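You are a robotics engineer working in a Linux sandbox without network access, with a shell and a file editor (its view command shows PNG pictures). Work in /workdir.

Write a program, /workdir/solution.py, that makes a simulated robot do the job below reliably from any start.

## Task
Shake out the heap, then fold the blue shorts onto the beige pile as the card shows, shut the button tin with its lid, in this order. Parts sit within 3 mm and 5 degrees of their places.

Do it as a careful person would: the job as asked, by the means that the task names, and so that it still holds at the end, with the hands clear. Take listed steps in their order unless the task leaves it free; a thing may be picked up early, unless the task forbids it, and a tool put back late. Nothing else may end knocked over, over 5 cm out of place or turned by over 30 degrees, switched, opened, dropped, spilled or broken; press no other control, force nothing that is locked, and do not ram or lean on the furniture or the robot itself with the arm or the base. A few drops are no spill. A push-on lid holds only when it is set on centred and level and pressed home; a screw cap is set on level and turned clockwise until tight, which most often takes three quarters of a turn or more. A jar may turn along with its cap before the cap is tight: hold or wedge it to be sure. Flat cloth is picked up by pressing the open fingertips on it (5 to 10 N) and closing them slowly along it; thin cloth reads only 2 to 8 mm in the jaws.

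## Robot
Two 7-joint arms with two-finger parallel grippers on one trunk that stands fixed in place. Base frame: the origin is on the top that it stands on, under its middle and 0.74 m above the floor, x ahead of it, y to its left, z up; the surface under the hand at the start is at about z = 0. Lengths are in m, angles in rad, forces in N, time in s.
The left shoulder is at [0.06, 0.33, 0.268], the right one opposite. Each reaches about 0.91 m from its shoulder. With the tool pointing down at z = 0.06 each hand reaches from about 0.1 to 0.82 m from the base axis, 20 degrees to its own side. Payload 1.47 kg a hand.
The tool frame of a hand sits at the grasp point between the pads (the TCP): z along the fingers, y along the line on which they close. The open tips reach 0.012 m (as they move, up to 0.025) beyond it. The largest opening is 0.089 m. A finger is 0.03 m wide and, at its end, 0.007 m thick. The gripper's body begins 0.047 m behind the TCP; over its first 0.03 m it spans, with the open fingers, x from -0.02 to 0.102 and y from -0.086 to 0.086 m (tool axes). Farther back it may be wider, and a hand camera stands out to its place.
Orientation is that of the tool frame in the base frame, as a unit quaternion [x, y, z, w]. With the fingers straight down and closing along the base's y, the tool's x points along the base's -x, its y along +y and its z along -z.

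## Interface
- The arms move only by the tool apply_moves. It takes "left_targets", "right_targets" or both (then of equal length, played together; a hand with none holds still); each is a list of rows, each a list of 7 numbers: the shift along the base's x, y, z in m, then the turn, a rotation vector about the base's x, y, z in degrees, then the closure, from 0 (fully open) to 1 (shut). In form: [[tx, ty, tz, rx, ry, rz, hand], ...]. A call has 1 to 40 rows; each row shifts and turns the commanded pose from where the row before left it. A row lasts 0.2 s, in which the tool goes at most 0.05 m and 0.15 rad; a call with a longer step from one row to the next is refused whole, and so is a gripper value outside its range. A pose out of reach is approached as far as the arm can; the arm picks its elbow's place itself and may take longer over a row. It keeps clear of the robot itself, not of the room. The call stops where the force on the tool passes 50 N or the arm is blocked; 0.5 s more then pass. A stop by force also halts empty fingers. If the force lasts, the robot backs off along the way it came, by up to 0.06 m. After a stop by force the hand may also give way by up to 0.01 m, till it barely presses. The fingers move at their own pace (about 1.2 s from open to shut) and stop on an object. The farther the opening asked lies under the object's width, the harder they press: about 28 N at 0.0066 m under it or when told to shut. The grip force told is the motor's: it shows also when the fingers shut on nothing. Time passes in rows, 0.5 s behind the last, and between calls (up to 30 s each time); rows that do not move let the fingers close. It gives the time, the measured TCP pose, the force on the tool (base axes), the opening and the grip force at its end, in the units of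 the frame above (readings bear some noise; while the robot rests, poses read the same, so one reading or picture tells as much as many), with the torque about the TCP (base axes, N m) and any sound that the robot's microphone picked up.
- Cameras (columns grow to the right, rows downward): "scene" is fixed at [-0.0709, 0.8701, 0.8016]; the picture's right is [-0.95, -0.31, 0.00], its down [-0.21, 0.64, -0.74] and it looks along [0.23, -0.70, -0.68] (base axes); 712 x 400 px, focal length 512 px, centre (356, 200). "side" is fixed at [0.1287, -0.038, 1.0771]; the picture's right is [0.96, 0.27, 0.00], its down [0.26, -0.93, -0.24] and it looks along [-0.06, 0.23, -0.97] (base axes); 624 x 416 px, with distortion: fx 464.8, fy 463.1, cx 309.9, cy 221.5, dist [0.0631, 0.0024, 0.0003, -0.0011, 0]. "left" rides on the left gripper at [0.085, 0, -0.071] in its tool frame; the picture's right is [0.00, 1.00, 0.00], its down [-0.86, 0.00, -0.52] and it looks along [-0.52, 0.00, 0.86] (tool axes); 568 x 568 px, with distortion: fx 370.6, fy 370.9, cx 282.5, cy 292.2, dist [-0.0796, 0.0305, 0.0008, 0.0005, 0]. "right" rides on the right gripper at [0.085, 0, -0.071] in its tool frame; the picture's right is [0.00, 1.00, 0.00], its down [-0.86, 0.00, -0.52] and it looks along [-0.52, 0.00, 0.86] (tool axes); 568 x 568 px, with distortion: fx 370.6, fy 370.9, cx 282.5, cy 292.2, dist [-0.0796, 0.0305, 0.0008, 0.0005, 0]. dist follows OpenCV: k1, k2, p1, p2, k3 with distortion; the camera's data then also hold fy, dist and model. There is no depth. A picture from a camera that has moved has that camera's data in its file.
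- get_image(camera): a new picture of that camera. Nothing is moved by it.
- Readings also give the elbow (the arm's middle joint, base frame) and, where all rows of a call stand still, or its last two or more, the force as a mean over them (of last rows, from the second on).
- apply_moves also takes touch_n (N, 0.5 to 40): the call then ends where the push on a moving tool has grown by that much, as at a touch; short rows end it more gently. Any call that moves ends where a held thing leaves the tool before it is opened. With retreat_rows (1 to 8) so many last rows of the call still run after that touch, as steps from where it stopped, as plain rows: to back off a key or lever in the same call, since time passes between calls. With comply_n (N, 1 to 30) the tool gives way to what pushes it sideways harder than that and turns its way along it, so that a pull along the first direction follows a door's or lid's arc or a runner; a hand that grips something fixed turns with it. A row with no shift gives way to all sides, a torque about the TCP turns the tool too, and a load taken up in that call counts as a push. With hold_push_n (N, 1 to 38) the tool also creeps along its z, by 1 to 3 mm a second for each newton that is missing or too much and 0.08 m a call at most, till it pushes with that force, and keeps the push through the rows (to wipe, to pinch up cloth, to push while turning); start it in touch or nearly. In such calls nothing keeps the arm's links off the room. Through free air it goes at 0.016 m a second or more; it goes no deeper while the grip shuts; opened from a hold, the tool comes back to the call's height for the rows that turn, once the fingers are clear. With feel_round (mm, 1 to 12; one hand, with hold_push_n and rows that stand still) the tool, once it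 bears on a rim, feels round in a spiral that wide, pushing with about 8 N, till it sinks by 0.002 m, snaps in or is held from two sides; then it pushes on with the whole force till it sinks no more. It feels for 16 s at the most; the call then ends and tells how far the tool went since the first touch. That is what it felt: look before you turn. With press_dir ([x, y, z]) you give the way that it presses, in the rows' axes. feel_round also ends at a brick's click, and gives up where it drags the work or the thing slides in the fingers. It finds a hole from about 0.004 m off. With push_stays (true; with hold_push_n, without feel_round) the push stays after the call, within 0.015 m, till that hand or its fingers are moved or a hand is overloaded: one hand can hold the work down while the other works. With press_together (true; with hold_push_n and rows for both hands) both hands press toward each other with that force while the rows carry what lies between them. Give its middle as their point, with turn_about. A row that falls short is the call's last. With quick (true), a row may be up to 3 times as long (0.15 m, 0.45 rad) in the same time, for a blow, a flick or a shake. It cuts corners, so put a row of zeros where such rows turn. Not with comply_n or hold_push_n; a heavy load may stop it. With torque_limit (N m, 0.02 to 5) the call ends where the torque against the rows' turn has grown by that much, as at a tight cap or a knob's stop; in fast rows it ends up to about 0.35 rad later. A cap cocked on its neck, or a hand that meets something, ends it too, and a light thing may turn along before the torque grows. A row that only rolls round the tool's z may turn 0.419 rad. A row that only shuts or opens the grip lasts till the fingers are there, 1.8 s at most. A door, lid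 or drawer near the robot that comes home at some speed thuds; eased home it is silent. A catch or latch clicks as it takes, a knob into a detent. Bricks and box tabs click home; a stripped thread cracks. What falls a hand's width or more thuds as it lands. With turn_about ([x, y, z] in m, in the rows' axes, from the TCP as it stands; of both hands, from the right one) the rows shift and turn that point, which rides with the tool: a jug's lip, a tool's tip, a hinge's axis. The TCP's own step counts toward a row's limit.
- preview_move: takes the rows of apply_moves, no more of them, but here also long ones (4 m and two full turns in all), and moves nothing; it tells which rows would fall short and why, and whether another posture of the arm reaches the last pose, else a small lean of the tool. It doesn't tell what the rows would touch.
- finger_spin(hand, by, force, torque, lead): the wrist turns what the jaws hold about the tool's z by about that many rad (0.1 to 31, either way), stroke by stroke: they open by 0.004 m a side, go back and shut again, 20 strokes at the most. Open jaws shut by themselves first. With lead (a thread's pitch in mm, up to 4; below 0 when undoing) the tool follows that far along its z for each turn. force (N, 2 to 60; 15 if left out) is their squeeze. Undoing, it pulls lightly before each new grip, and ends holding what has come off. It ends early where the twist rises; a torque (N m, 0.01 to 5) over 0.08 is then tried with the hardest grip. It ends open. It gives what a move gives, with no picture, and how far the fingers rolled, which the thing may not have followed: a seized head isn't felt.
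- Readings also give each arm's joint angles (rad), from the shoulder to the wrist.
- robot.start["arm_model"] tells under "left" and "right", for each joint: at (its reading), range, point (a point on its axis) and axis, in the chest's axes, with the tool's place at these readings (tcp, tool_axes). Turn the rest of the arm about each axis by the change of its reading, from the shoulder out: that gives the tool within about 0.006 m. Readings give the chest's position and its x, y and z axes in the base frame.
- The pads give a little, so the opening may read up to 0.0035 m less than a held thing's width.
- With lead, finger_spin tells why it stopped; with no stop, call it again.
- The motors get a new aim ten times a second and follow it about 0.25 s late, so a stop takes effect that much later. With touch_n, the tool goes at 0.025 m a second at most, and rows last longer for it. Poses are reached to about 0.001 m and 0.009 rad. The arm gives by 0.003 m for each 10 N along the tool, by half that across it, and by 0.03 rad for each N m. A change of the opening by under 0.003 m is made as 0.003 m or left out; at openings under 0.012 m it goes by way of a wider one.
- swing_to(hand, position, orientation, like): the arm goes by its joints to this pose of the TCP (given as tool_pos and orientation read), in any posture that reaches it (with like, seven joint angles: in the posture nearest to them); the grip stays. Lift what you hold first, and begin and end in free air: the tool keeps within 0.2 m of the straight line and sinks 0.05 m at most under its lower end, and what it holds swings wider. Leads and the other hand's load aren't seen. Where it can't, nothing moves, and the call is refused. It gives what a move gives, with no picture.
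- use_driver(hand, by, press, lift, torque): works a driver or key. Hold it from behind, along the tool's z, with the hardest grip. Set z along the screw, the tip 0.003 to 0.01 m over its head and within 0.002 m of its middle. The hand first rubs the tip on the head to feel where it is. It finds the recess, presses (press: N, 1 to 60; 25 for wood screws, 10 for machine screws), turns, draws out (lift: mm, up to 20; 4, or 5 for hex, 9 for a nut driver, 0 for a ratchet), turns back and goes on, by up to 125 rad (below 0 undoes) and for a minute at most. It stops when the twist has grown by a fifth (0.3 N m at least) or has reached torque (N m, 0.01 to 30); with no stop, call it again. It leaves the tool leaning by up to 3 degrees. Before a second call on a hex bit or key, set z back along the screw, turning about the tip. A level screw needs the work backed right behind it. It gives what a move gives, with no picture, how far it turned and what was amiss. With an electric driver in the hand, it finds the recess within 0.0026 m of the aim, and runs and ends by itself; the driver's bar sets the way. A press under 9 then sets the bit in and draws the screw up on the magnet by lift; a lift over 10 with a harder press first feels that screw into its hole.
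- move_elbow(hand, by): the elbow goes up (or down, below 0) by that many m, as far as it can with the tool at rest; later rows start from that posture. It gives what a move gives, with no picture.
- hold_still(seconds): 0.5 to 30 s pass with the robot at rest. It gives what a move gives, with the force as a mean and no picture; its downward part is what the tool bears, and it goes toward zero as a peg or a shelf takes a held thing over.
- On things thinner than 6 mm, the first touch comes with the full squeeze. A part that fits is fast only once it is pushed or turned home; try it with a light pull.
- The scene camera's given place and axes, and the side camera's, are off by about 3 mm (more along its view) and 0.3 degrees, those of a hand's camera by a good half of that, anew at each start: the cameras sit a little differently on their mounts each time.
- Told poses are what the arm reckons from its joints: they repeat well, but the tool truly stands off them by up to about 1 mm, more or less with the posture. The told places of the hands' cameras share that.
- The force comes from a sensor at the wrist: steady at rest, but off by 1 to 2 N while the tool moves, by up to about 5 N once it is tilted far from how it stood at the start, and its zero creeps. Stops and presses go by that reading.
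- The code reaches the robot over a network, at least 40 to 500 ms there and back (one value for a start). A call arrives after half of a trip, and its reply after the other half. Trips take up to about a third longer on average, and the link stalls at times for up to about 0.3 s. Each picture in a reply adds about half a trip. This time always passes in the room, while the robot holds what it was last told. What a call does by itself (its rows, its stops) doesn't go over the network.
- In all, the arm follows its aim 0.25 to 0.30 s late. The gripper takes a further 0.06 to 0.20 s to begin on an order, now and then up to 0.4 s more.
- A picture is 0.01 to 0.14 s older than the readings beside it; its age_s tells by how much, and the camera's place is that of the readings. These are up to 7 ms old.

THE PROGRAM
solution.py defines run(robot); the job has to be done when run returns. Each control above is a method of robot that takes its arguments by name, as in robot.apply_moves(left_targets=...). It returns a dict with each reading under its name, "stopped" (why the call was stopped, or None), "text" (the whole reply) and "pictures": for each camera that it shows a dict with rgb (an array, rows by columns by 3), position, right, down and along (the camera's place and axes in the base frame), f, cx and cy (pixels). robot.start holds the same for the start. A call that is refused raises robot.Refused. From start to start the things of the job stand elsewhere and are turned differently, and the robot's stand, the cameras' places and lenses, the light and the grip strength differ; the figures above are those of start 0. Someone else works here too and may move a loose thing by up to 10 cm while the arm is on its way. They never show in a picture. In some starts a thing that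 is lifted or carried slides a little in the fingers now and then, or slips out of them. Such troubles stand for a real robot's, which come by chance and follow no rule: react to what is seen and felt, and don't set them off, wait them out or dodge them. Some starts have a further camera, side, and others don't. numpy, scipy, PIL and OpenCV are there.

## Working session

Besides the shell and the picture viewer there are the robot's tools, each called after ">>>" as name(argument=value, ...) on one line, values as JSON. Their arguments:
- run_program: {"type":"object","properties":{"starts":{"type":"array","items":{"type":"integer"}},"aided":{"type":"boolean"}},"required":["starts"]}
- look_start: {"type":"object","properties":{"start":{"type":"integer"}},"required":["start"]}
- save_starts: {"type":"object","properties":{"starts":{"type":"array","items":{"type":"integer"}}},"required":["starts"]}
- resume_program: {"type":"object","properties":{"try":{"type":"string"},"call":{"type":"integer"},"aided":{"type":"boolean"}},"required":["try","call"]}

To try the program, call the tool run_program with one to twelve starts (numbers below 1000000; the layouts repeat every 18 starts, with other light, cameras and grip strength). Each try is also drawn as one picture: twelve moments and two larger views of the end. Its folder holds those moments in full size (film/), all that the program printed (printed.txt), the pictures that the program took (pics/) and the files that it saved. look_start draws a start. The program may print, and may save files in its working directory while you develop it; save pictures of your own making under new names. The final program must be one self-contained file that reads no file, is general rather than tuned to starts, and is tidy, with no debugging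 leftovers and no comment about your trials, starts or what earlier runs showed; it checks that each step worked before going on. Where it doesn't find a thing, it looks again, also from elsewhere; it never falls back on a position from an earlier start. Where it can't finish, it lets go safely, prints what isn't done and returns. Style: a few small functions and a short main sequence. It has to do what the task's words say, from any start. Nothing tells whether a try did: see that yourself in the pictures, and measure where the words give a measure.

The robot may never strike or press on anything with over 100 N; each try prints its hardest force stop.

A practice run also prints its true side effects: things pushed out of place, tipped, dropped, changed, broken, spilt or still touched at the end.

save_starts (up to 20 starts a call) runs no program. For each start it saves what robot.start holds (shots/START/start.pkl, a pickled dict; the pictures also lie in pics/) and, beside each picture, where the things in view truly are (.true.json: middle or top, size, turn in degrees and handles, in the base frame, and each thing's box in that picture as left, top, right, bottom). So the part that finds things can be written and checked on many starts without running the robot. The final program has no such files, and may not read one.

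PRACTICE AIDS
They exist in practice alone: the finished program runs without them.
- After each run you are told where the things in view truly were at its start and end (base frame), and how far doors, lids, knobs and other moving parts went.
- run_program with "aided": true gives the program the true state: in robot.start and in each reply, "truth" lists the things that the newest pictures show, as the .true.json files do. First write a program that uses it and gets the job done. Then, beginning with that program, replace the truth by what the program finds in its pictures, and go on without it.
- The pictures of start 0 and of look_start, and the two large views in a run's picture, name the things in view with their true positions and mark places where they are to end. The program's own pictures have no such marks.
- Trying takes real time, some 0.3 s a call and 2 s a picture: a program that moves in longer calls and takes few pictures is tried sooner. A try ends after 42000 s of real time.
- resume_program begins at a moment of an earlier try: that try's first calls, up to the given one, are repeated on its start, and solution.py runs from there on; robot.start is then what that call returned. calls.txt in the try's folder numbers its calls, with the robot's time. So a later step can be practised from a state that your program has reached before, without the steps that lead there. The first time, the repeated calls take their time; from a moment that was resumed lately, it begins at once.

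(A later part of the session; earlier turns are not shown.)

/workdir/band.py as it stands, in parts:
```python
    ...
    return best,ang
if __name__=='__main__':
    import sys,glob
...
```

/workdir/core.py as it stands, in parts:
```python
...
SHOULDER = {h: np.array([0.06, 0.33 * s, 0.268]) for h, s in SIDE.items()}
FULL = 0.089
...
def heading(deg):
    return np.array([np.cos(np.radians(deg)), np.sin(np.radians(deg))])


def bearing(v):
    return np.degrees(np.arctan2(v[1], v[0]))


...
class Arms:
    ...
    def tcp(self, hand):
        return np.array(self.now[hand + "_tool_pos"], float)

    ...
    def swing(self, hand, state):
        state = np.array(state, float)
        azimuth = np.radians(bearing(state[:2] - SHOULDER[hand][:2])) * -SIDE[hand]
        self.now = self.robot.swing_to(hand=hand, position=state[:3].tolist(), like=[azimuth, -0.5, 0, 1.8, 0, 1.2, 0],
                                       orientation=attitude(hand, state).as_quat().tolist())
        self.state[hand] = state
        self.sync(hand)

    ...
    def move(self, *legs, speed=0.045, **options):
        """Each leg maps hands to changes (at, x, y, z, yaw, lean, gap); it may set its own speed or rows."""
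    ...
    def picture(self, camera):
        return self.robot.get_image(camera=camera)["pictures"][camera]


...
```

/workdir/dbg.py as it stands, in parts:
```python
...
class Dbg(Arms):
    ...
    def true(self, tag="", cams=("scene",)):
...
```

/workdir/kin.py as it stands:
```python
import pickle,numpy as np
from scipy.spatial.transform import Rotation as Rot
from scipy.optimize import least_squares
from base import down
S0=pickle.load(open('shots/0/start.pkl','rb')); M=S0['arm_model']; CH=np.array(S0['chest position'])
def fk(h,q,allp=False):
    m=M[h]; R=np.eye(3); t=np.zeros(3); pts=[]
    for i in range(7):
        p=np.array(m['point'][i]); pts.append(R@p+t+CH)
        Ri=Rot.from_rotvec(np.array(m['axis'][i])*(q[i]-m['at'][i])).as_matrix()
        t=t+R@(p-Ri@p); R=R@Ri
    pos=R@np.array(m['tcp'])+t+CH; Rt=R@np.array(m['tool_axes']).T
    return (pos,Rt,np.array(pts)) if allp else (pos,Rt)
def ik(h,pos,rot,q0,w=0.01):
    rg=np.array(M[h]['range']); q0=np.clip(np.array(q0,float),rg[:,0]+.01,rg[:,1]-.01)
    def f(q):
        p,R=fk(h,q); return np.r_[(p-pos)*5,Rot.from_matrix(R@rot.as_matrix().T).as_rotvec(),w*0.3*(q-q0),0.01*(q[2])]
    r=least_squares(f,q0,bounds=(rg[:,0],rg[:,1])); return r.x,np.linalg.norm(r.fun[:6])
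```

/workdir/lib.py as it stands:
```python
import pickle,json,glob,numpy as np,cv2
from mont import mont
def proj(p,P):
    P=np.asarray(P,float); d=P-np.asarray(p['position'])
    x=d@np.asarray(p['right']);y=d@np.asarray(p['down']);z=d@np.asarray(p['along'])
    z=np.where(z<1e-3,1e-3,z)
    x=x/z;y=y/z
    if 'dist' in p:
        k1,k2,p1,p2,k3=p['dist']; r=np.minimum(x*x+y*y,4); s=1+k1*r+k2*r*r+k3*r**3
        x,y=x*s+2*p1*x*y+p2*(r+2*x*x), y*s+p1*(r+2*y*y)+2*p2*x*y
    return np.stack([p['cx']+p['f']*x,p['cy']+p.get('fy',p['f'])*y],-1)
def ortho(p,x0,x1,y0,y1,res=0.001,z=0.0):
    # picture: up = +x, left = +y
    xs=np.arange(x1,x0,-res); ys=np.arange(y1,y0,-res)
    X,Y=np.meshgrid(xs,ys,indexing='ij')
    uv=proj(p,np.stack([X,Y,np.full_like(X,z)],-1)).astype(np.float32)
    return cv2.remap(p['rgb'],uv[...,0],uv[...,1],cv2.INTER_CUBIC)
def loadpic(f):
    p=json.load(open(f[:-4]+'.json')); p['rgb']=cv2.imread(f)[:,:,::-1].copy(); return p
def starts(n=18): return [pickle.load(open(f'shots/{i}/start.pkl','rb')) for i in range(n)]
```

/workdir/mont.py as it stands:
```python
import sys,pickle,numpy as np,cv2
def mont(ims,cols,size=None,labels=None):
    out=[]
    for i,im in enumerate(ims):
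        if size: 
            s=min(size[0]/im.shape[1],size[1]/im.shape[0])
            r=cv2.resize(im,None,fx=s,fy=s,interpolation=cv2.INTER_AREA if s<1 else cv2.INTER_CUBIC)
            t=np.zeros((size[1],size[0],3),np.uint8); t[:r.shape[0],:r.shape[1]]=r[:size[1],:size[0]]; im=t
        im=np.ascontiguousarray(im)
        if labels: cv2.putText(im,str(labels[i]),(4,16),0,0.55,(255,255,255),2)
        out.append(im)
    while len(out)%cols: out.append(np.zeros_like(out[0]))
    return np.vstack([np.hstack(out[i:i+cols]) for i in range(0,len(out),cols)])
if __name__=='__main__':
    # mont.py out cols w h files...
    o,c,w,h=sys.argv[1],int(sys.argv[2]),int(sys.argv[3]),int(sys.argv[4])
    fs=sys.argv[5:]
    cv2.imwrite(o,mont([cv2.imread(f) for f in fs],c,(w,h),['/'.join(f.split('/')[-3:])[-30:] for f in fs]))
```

View /workdir/v/a.png

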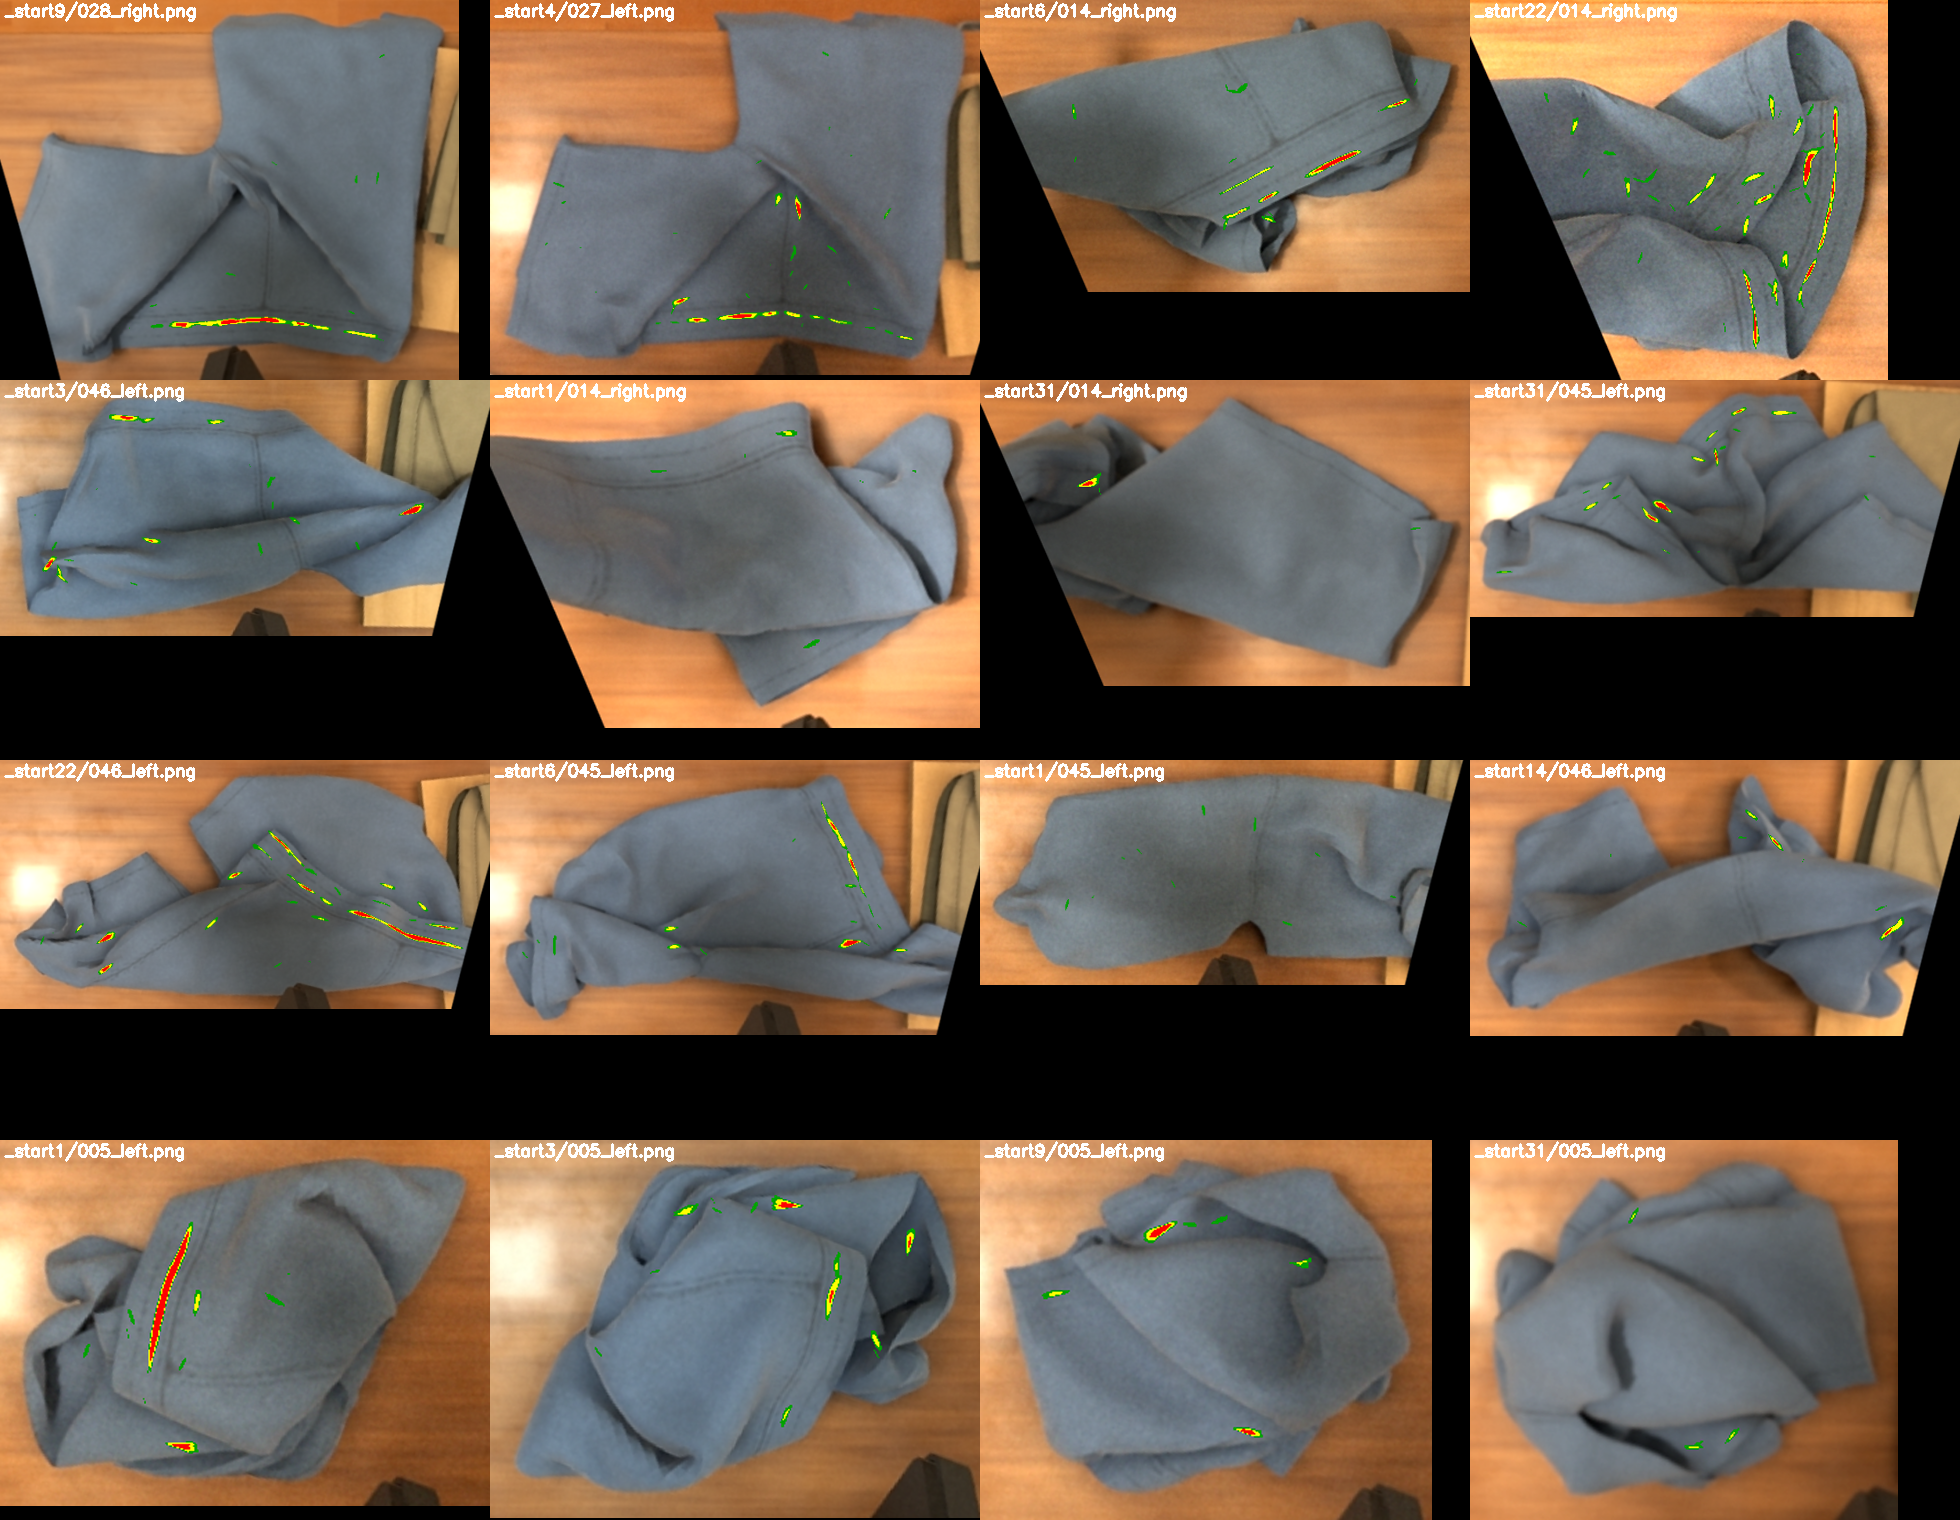

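```bash
cd /workdir; cat > t.py <<'E'
from lib import *
import glob
best=[]
for f in glob.glob('runs/*/pics/*.png')+glob.glob('shots/*/pics/*.png'):
    try: p=json.load(open(f[:-4]+'.json'))
    except Exception: continue
    if 'position' not in p: continue
    P=np.array([[-0.16,0.15,0],[-0.16,-0.15,0],[-0.24,0.15,0],[-0.24,-0.15,0]]); uv=proj(p,P)
    if (uv>0).all() and (uv[:,0]<2*p['cx']).all() and (uv[:,1]<2*p['cy']).all() and ((P-p['position'])@p['along']>0.1).all():
        best.append((cv2.contourArea(uv[[0,1,3,2]].astype(np.float32)),f))
best.sort(reverse=True); print(best[:12])
a=[]; seen=set()
for _,f in best:
    k=f.split('/')[1].split('start')[-1]
    if k in seen: continue
    seen.add(k)
    a.append(ortho(loadpic(f),-0.32,-0.06,-0.2,0.2,0.0005,0.001)[::-1,::-1,::-1])
    if len(a)==4: break
cv2.imwrite('v/a.png',mont(a,2))
E
python3 t.py
```

```text
[(7396.183741484652, 'runs/002_start6/pics/012_left.png'), (6616.631903367117, 'shots/11/pics/000_scene.png'), (6616.631903367117, 'runs/006_start11/pics/022_scene.png'), (6616.631903367117, 'runs/006_start11/pics/018_scene.png'), (6616.631903367117, 'runs/006_start11/pics/010_scene.png'), (6616.631903367117, 'runs/006_start11/pics/000_scene.png'), (6417.378494767938, 'shots/22/pics/000_scene.png'), (6417.378494767938, 'runs/006_start22/pics/044_scene.png'), (6417.378494767938, 'runs/006_start22/pics/038_scene.png'), (6417.378494767938, 'runs/006_start22/pics/034_scene.png'), (6417.378494767938, 'runs/006_start22/pics/032_scene.png'), (6417.378494767938, 'runs/006_start22/pics/027_scene.png')]
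```

View /workdir/v/a.png

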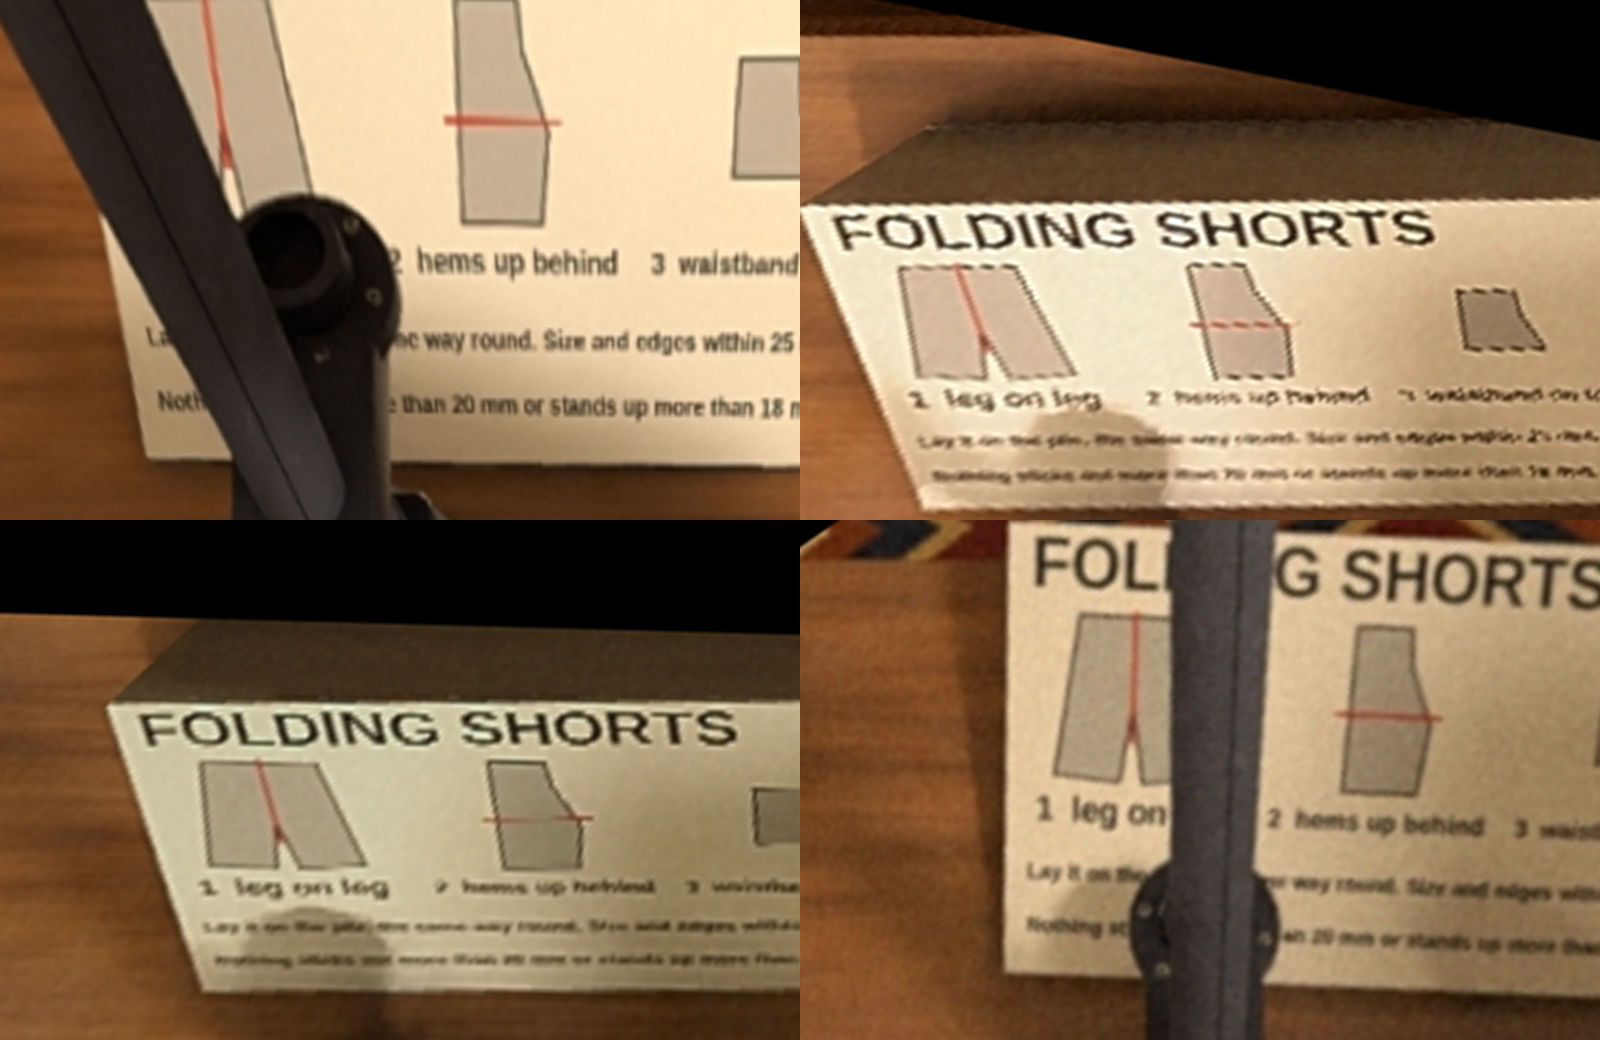

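```bash
cd /workdir; cat > t.py <<'E'
from lib import *
def card(p,al,x0=-0.085,res=0.0004):
    s,y=np.meshgrid(np.arange(0.22,-0.01,-res),np.arange(-0.2,0.2,res),indexing='ij')
    P=np.dstack([x0-s*np.cos(al),y,s*np.sin(al)])
    uv=proj(p,P).astype(np.float32)
    return cv2.remap(p['rgb'],uv[...,0],uv[...,1],cv2.INTER_CUBIC)[...,::-1]
a=[card(loadpic(f),np.radians(30)) for f in ['runs/002_start6/pics/012_left.png','shots/11/pics/000_scene.png','runs/006_start31/pics/044_side.png']]
p=loadpic('runs/006_start9/pics/028_right.png')
import glob
a.append(ortho(loadpic('runs/006_start4/pics/028_right.png'),0.13,0.5,-0.6,-0.1,0.00065,0.04)[...,::-1])
cv2.imwrite('v/a.png',mont(a,2,(1000,576)))
E
python3 t.py
```

```text
(no output)
```

View /workdir/v/a.png

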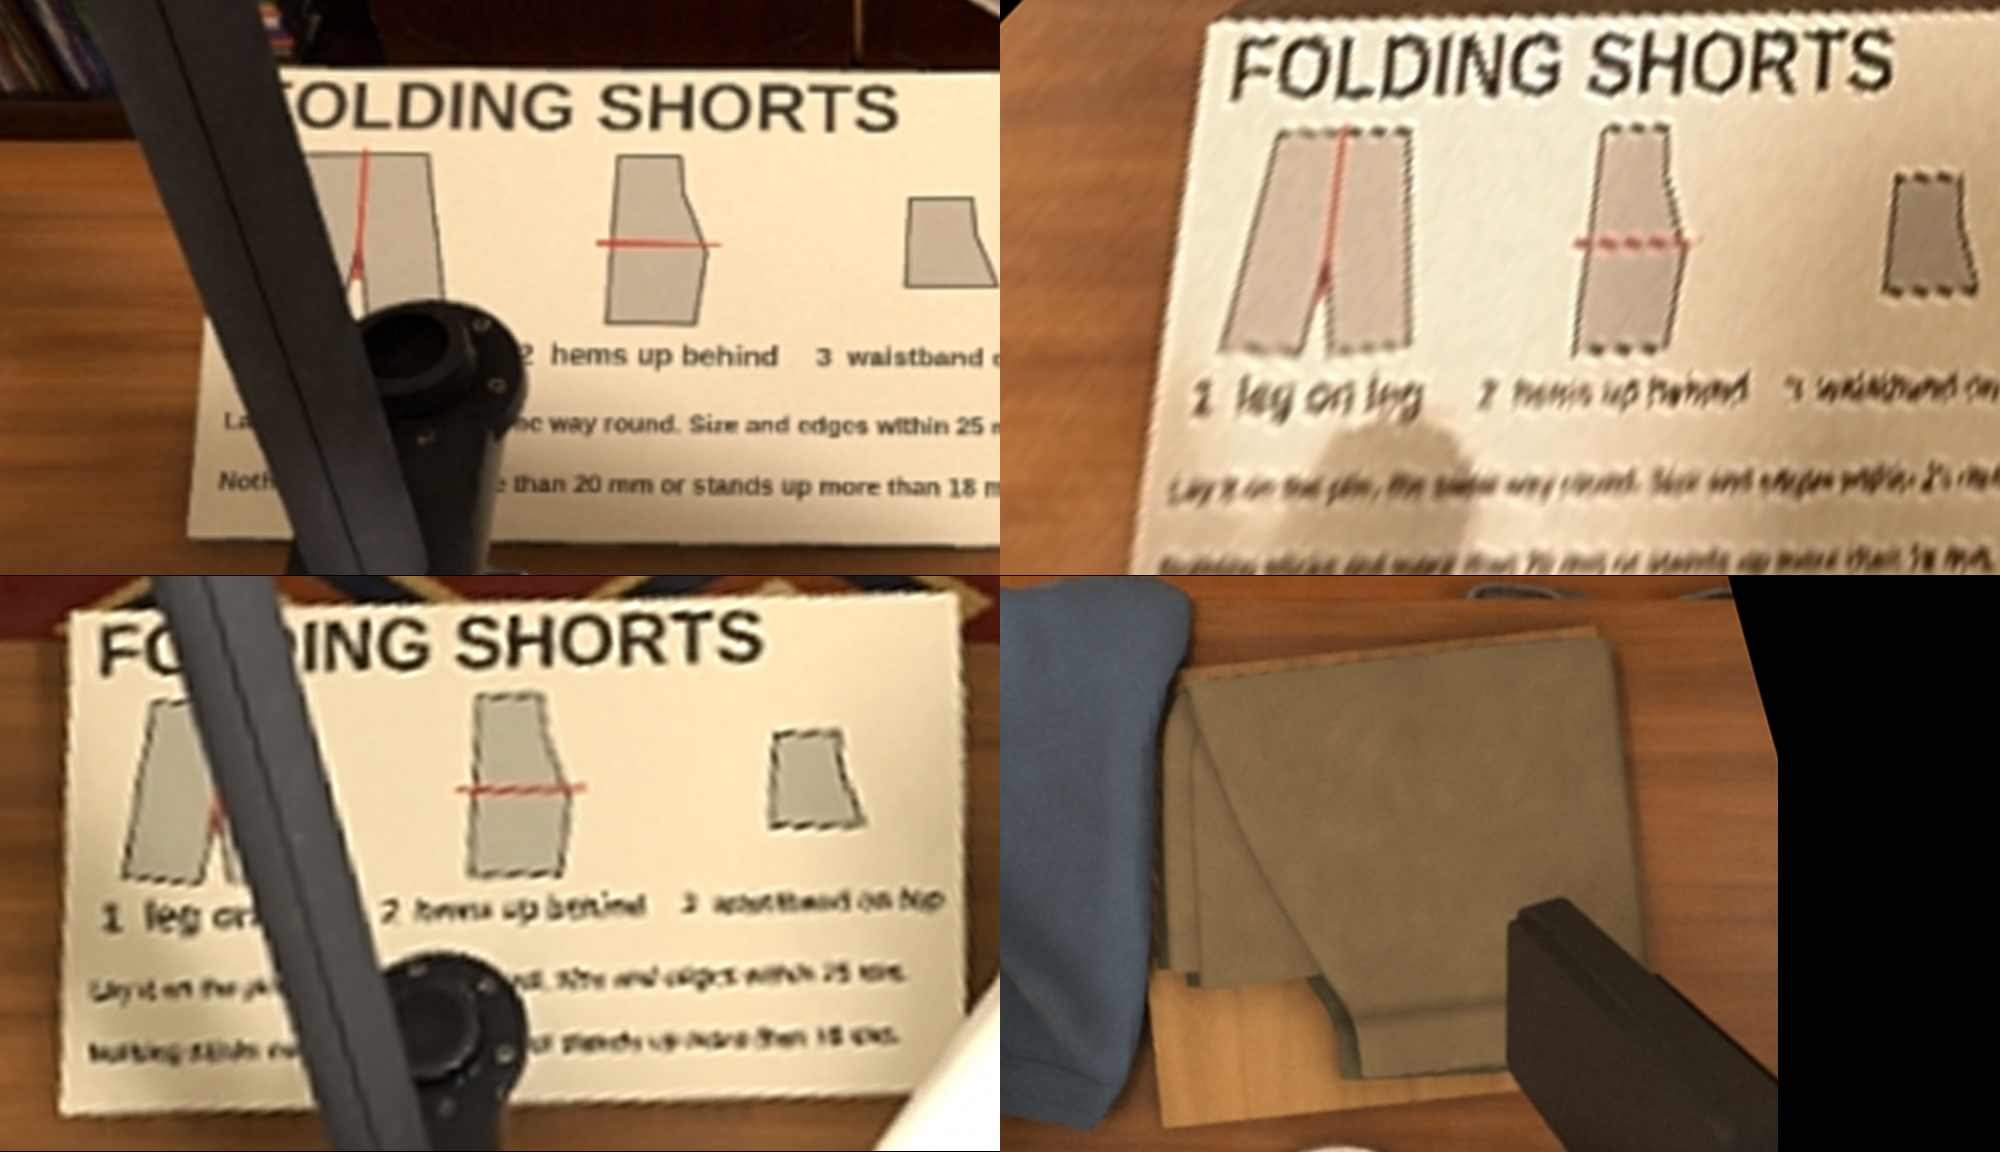

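```bash
cd /workdir; cat > ov.py <<'E'
from lib import *
import sys
def view(f,box,res=0.0005,z=0.005,enh=True):
    p=loadpic(f); x0,x1,y0,y1=box
    o=ortho(p,x0,x1,y0,y1,res,z).astype(np.float32)
    if enh:
        g=np.log(o.mean(2)+5); d=cv2.GaussianBlur(g,(0,0),0.0007/res)-cv2.GaussianBlur(g,(0,0),0.005/res)
        m=o[...,2]>o[...,0]
        o=o*np.exp(np.clip(d,-0.15,0.15)*2.5*m)[...,None]*(115/np.median(o[m]) if m.any() else 1)
    o=np.ascontiguousarray(np.clip(o,0,255).astype(np.uint8)[...,::-1])
    for x in np.arange(np.ceil(x0*20)/20,x1,0.05):
        for y in np.arange(np.ceil(y0*20)/20,y1,0.05): cv2.circle(o,(int((y1-y)/res),int((x1-x)/res)),1,(255,255,255),-1)
    for x in np.arange(np.ceil(x0*10)/10,x1,0.1): cv2.putText(o,'%.1f'%x,(2,int((x1-x)/res)+4),0,0.4,(255,255,255))
    for y in np.arange(np.ceil(y0*10)/10,y1,0.1): cv2.putText(o,'%.1f'%y,(int((y1-y)/res)-10,o.shape[0]-4),0,0.4,(255,255,255))
    return o
if __name__=='__main__':
    box=eval(sys.argv[1]); res=float(sys.argv[2]); cols=int(sys.argv[3]); fs=sys.argv[4:]
    cv2.imwrite('v/a.png',mont([view(f,box,res) for f in fs],cols,None,[f[5:].replace('pics/','') for f in fs]))
E
R=runs/006_start; python3 ov.py 0.15,0.52,-0.25,0.35 0.0007 2 ${R}31/pics/014_right.png ${R}3/pics/046_left.png ${R}1/pics/045_left.png ${R}6/pics/045_left.png ${R}22/pics/046_left.png ${R}31/pics/045_left.png
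```

```text
(no output)
```

View /workdir/v/a.png

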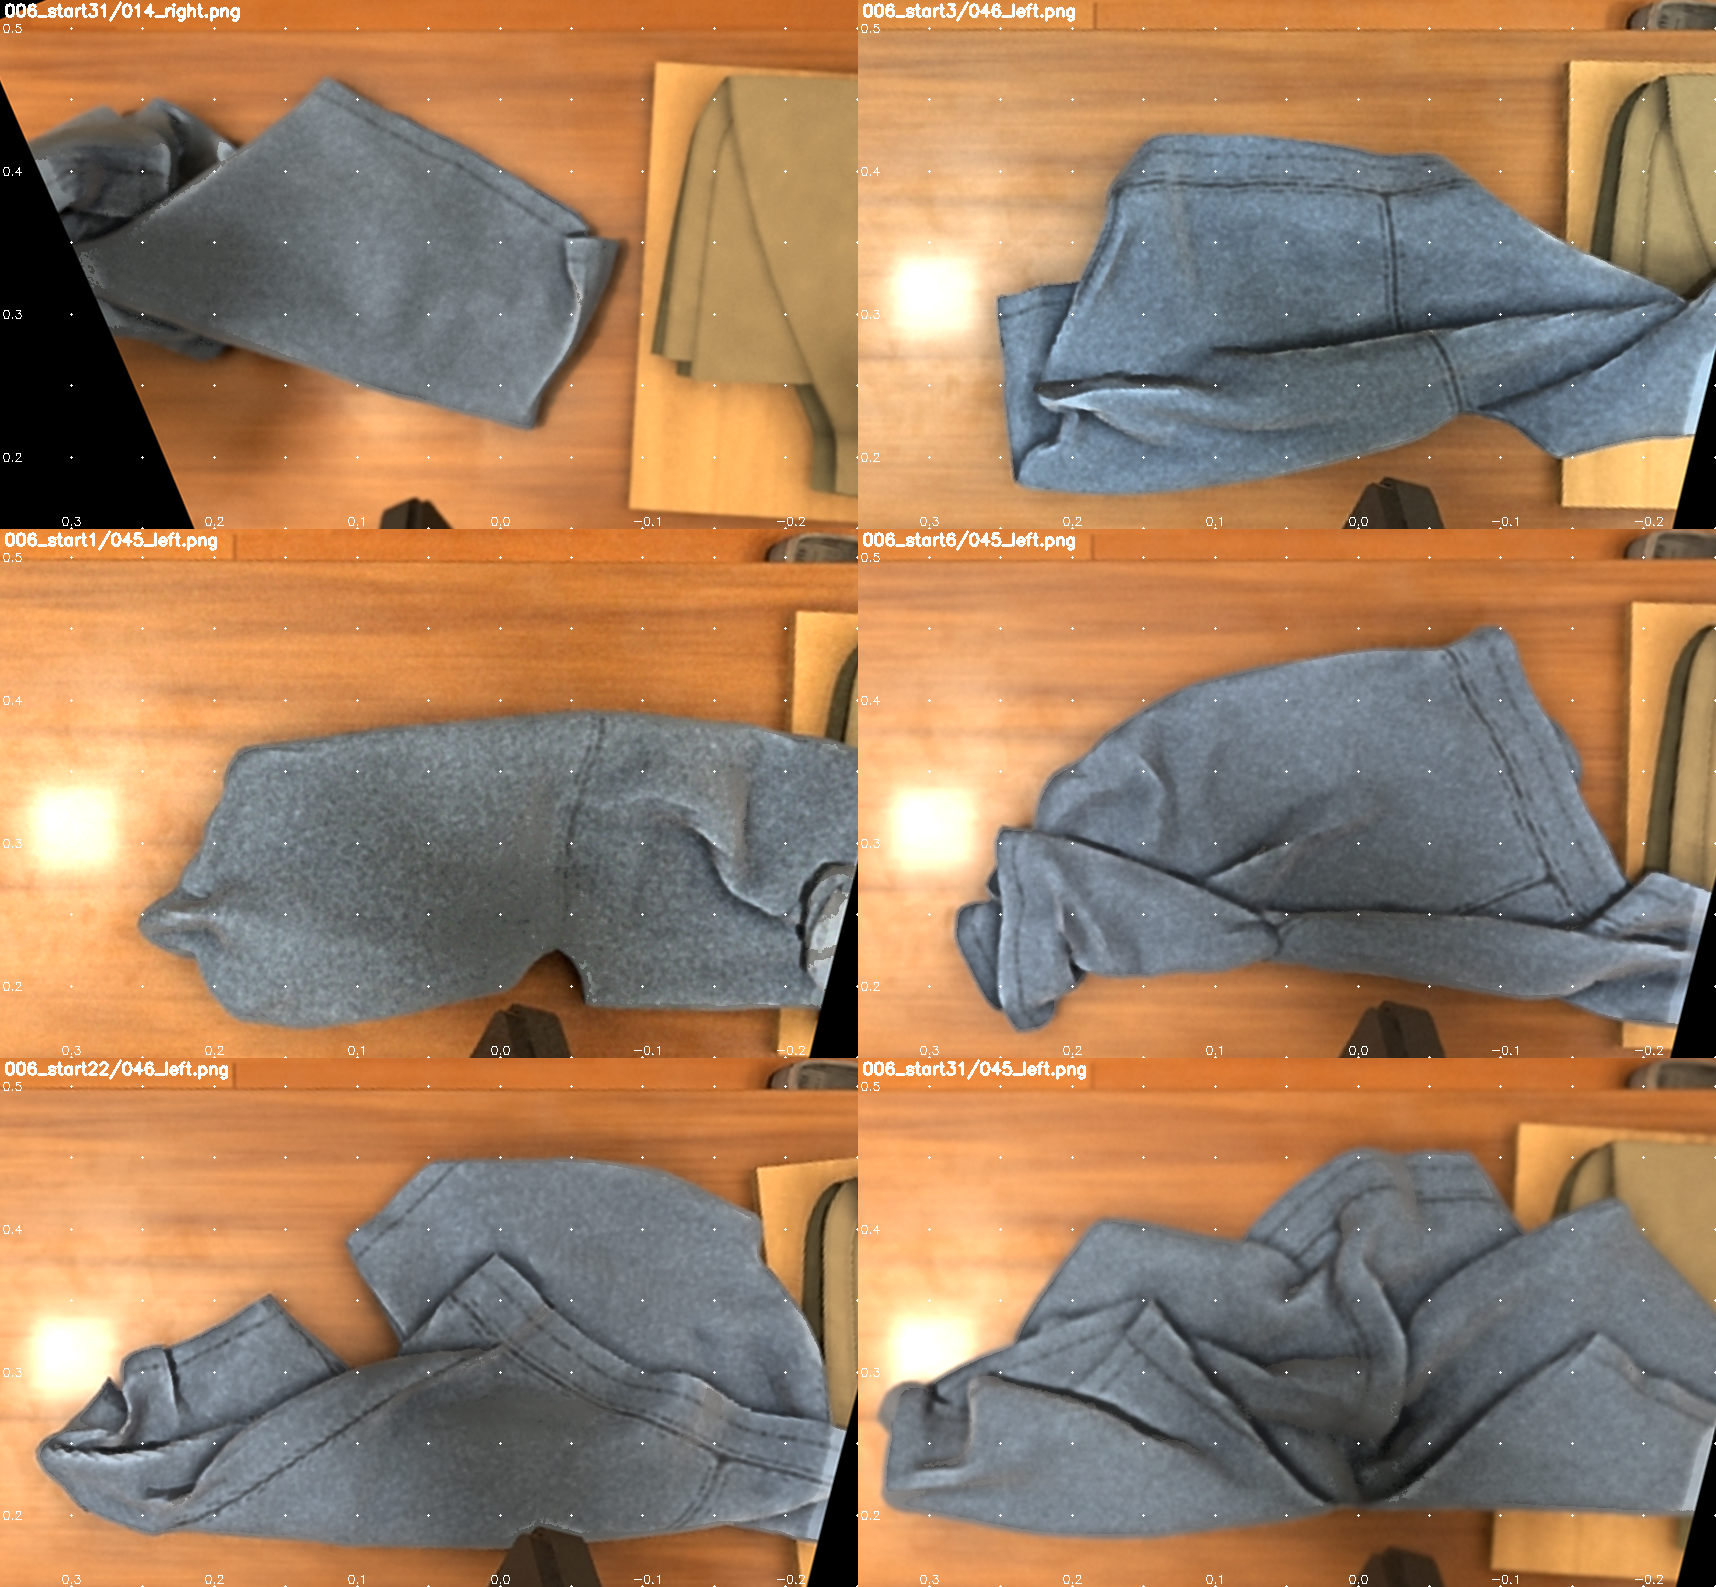

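```bash
cd /workdir; cat > e_kin.py <<'E'

def look_state(hand, x, y, z=0.40):
    yaw = bearing(np.array([x, y]) - SHOULDER[hand][:2]) * 0.5
    return dict(at=[x, y, z], yaw=yaw, lean=31 * heading(yaw), gap=FULL)


def as_state(d):
    return [*d["at"], d["yaw"], *d["lean"], d["gap"]]


class Q(Dbg):
    def note(self, hands, options):
        L = self.now
        out = f"t{L['time']:.0f}"
        for h in hands:
            e = self.tcp(h) - self.sent[h][0]
            a = (Rot.from_quat(L[h + "_orientation"]) * self.sent[h][1].inv()).magnitude()
            out += f" {h[0]} q{np.round(L[h+'_joint angles'][:4],1).tolist()}".replace(", ", ",")
            if np.linalg.norm(e) > 0.006 or a > 0.05:
                out += f" OFF {np.round(e,3).tolist()} {a:.2f}"
        extra = [l[:150] for l in L["text"].split("\n") if not l.startswith(("left_", "right_", "chest", "time", "left joints", "right joints"))]
        print(out, *extra)


def run(robot):
    A = Q(robot)
    A.swing("right", as_state(look_state("right", 0.33, -0.36, 0.36)))
    A.picture("right")
    A.swing("left", as_state(look_state("left", 0.30, 0.12, 0.42)))
    t = A.seen["folded shorts0.03"]
    a = t["yaw"]; c = np.array(t["centre"][:2]); ex, ey = heading(a - 90), heading(a)
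    print(np.round(c, 3), a)
    def pair(u, z, lean):
        return {"left": dict(at=[*(c + u * ex + 0.10 * ey), z], yaw=a, lean=-lean * ex, gap=0.005), "right": dict(at=[*(c + u * ex - 0.138 * ey), z], yaw=a - 180, lean=-lean * ex, gap=0.005)}
    A.move({"left": dict(at=[0.42, 0.2, 0.3], yaw=90, lean=[0, 0]), "right": dict(at=[0.42, -0.04, 0.3], yaw=-90, lean=[0, 0])}, speed=0.08)
    A.move(pair(0.0, 0.40, 0), speed=0.08)
    A.move(pair(-0.145, 0.37, 20)); A.true("", ("scene", "side")) if 0 else [A.picture(k) for k in robot.start["pictures"] if k in ("scene", "side")]
    A.move(pair(-0.13, 0.32, 20), pair(0.0, 0.22, 20))
    A.move(pair(0.135, 0.08, 20)); A.picture("scene")
    A.move(pair(0.135, 0.2, 0))
    A.move({"left": dict(at=[0.3, 0.15, 0.3]), "right": dict(at=[0.3, -0.02, 0.3])}, speed=0.08)
    A.move({"left": dict(at=[0.16, 0.14, 0.14]), "right": dict(at=[0.16, -0.025, 0.14])}); [A.picture(k) for k in robot.start["pictures"] if k in ("scene", "side")]
    A.move({"left": dict(at=[0.3, 0.3, 0.3]), "right": look_state("right", 0.33, -0.36, 0.3)}, speed=0.08)
    A.move({"right": dict(at=[*(c - 0.27 * ey + 0.02 * ex), 0.16], yaw=-100, lean=[0, 0])}, {"right": dict(at=[*(c - 0.23 * ey - 0.03 * ex), 0.045], yaw=-100, lean=30 * ey)})
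    A.picture("right")
    A.move({"right": dict(at=[*(c - 0.22 * ey - 0.12 * ex), 0.045], yaw=-125, lean=30 * heading(55))})
    A.picture("right")
E
cat core.py dbg.py e_kin.py > solution.py; python3 - <<'E'
import json,glob
for i in range(18):
    for f in glob.glob(f'/workdir/shots/{i}/pics/*.true.json'):
        t=[t for t in json.load(open(f))['things'] if t['name']=='folded shorts' and t['centre'][2]>0.025]
        if t: print(i,t[0]['centre'],t[0]['yaw'],t[0]['size']); break
E
```

```text
(no output)
```

```bash
cd /workdir; python3 - <<'E'
import json,glob
for i in range(18):
    r=None
    for f in glob.glob(f'/workdir/shots/{i}/pics/*.true.json'):
        t=[t for t in json.load(open(f))['things'] if 'fold' in t['name'] or 'pile' in t['name'] or 'board' in t['name']]
        if t: r=[(x['name'],x['centre'],x['yaw'],x['size']) for x in t]; break
    print(i,r)
E
grep -h -o "'name': 'folded shorts'[^}]*" runs/00[2-6]*/printed.txt | sort | uniq | head; grep -n "folded" dbg.py e.py mock.py
```

```text
0 None
1 None
2 None
3 None
4 None
5 None
6 None
7 None
8 None
9 None
10 None
11 None
12 None
13 None
14 None
15 None
16 None
17 None
'name': 'folded shorts', 'centre': [0.307, -0.35, 0.016], 'size': [0.317, 0.278, 0.016], 'yaw': 87.0, 'tilt': 0, 'foot_top_z': [0.008, 0.024]
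'name': 'folded shorts', 'centre': [0.313, -0.355, 0.032], 'size': [0.317, 0.278, 0.016], 'yaw': 90.0, 'tilt': 0, 'foot_top_z': [0.024, 0.04]
dbg.py:23:            self.seen = {**getattr(self, "seen", {}), **{t["name"] + (str(round(t["centre"][2], 2)) if "folded" in t["name"] else ""): t for t in g["truth"]}}
e.py:127:    t = A.seen["folded shorts0.03"]
```

```bash
cd /workdir; grep -l "folded shorts" runs/*/printed.txt; grep -h "folded shorts" runs/004_start[0-5]/printed.txt | cut -c1-400 | head -8; grep -n "folded\|pile" runs/004_start0/solution.py | head
```

```text
runs/002_start6/printed.txt
```

```bash
cd /workdir; grep -n "folded shorts" runs/002_start6/printed.txt | cut -c1-200 | head -8; grep -n -i "pile\|truth" runs/004_start0/solution.py runs/004_start0/printed.txt | cut -c1-250 | head; ls runs/004_start0 runs/004_start0/pics | head -40; python3 - <<'E'
import json,glob
for i in range(4):
    for f in glob.glob(f'/workdir/shots/{i}/pics/*.true.json'):
        print(f,[t['name'] for t in json.load(open(f))['things']])
E
```

```text
26:[{'name': 'blue shorts', 'centre': [0.277, 0.072, 0.029], 'corners': [[0.225, -0.063, 0.011], [0.376, -0.064, 0.003], [0.371, 0.13, 0.029], [0.175, 0.222, 0.038]], 'top_z': 0.088, 'own_corners': [[
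runs/004_start0/solution.py:55:        g=s.r.get_image(camera=c); s.truth=g.get("truth",[]); return g["pictures"][c]
runs/004_start0/solution.py:59:        for t in L.get("truth",[]):
runs/004_start0/solution.py:83:    T={t["name"]:t for t in A.truth}
runs/004_start0/solution.py:93:    T={t["name"]:t for t in A.truth}
runs/004_start0:
calls.txt
film
film.png
pics
printed.txt
solution.py

runs/004_start0/pics:
000_left.json
000_left.png
000_right.json
000_right.png
000_scene.json
000_scene.png
000_side.json
000_side.png
002_left.json
002_left.png
005_right.json
005_right.png
007_left.json
007_left.png
010_left.json
010_left.png
012_left.json
012_left.png
015_left.json
015_left.png
017_left.json
017_left.png
023_left.json
023_left.png
025_left.json
025_left.png
035_left.json
035_left.png
/workdir/shots/0/pics/000_side.true.json ['blue shorts', 'red button tin', 'button tin lid', 'lid mat']
/workdir/shots/0/pics/000_scene.true.json ['blue shorts', 'red button tin', 'button tin lid', 'lid mat']
/workdir/shots/0/pics/000_right.true.json ['blue shorts', 'red button tin', 'button tin lid', 'lid mat']
/workdir/shots/0/pics/000_left.true.json ['blue shorts', 'red button tin', 'button tin lid', 'lid mat']
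/workdir/shots/1/pics/000_side.true.json ['blue shorts', 'red button tin', 'button tin lid', 'red band t-shirt']
/workdir/shots/1/pics/000_scene.true.json ['blue shorts', 'red button tin', 'button tin lid', 'red band t-shirt']
/workdir/shots/1/pics/000_right.true.json ['blue shorts', 'red button tin', 'button tin lid', 'red band t-shirt']
/workdir/shots/1/pics/000_left.true.json ['blue shorts', 'red button tin', 'button tin lid', 'red band t-shirt']
/workdir/shots/2/pics/000_side.true.json ['blue shorts', 'red button tin', 'button tin lid', 'red band t-shirt']
/workdir/shots/2/pics/000_scene.true.json ['blue shorts', 'red button tin', 'button tin lid', 'red band t-shirt']
/workdir/shots/2/pics/000_right.true.json ['blue shorts', 'red button tin', 'button tin lid', 'red band t-shirt']
/workdir/shots/2/pics/000_left.true.json ['blue shorts', 'red button tin', 'button tin lid', 'red band t-shirt']
/workdir/shots/3/pics/000_side.true.json ['blue shorts', 'red button tin', 'button tin lid', 'red band t-shirt']
/workdir/shots/3/pics/000_scene.true.json ['blue shorts', 'red button tin', 'button tin lid', 'red band t-shirt']
/workdir/shots/3/pics/000_right.true.json ['blue shorts', 'red button tin', 'button tin lid', 'red band t-shirt']
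/workdir/shots/3/pics/000_left.true.json ['blue shorts', 'red button tin', 'button tin lid', 'red band t-shirt']
```

```bash
cd /workdir; cat > t.py <<'E'
from lib import *
import glob
fs=sorted(glob.glob('runs/006*/pics/002_right.png'))+sorted(glob.glob('runs/004*/pics/005_right.png'))
a=[]
for f in fs:
    p=loadpic(f); o=ortho(p,0.1,0.55,-0.65,-0.03,0.002,0.04).astype(np.float32)
    o=cv2.GaussianBlur(o,(0,0),0.8)
    r=np.log((o[...,1]+5)/(o[...,0]+5)); b=np.log((o[...,2]+5)/(o[...,1]+5))
    print(f[5:17],np.round([r[100:130,150:180].mean(),b[100:130,150:180].mean()],2),o[100:130,150:180].mean((0,1)).round(),np.percentile(r,[10,30,50,70,90]).round(2))
    a.append(o.astype(np.uint8)[...,::-1]); a.append(cv2.applyColorMap(np.clip((r+0.7)/0.8*255,0,255).astype(np.uint8),cv2.COLORMAP_JET))
cv2.imwrite('v/a.png',mont(a,6))
E
python3 t.py
```

```text
006_start1/p [-0.2  -0.42] [154. 125.  81.] [-0.54 -0.43 -0.32 -0.21 -0.19]
006_start11/ [-0.21 -0.42] [161. 130.  83.] [-0.55 -0.46 -0.34 -0.22 -0.2 ]
006_start13/ [-0.14 -0.35] [143. 124.  87.] [-0.47 -0.4  -0.29 -0.15 -0.13]
006_start14/ [-0.23 -0.42] [150. 118.  75.] [-0.57 -0.46 -0.36 -0.24 -0.22]
006_start17/ [-0.19 -0.43] [174. 143.  91.] [-0.53 -0.45 -0.32 -0.2  -0.19]
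006_start22/ [-0.2  -0.41] [123.  99.  64.] [-0.54 -0.44 -0.32 -0.21 -0.19]
006_start3/p [-0.15 -0.4 ] [168. 143.  95.] [-0.49 -0.39 -0.28 -0.16 -0.14]
006_start31/ [-0.22 -0.45] [148. 117.  73.] [-0.56 -0.49 -0.38 -0.23 -0.22]
006_start4/p [-0.22 -0.41] [138. 110.  71.] [-0.56 -0.47 -0.34 -0.23 -0.22]
006_start6/p [-0.21 -0.47] [128. 103.  63.] [-0.54 -0.45 -0.32 -0.22 -0.2 ]
006_start8/p [-0.23 -0.42] [139. 109.  70.] [-0.57 -0.46 -0.35 -0.24 -0.23]
006_start9/p [-0.17 -0.41] [197. 164. 107.] [-0.51 -0.41 -0.28 -0.18 -0.17]
004_start0/p [-0.19 -0.42] [163. 134.  86.] [-0.54 -0.44 -0.35 -0.2  -0.18]
004_start1/p [-0.2  -0.42] [132. 107.  69.] [-0.55 -0.43 -0.33 -0.22 -0.2 ]
004_start2/p [-0.2 -0.4] [155. 126.  83.] [-0.54 -0.43 -0.32 -0.2  -0.19]
004_start3/p [-0.15 -0.4 ] [159. 136.  89.] [-0.5  -0.38 -0.28 -0.16 -0.14]
004_start4/p [-0.22 -0.4 ] [150. 119.  78.] [-0.56 -0.46 -0.34 -0.23 -0.22]
004_start5/p [-0.23 -0.43] [155. 122.  78.] [-0.56 -0.44 -0.35 -0.24 -0.22]
```

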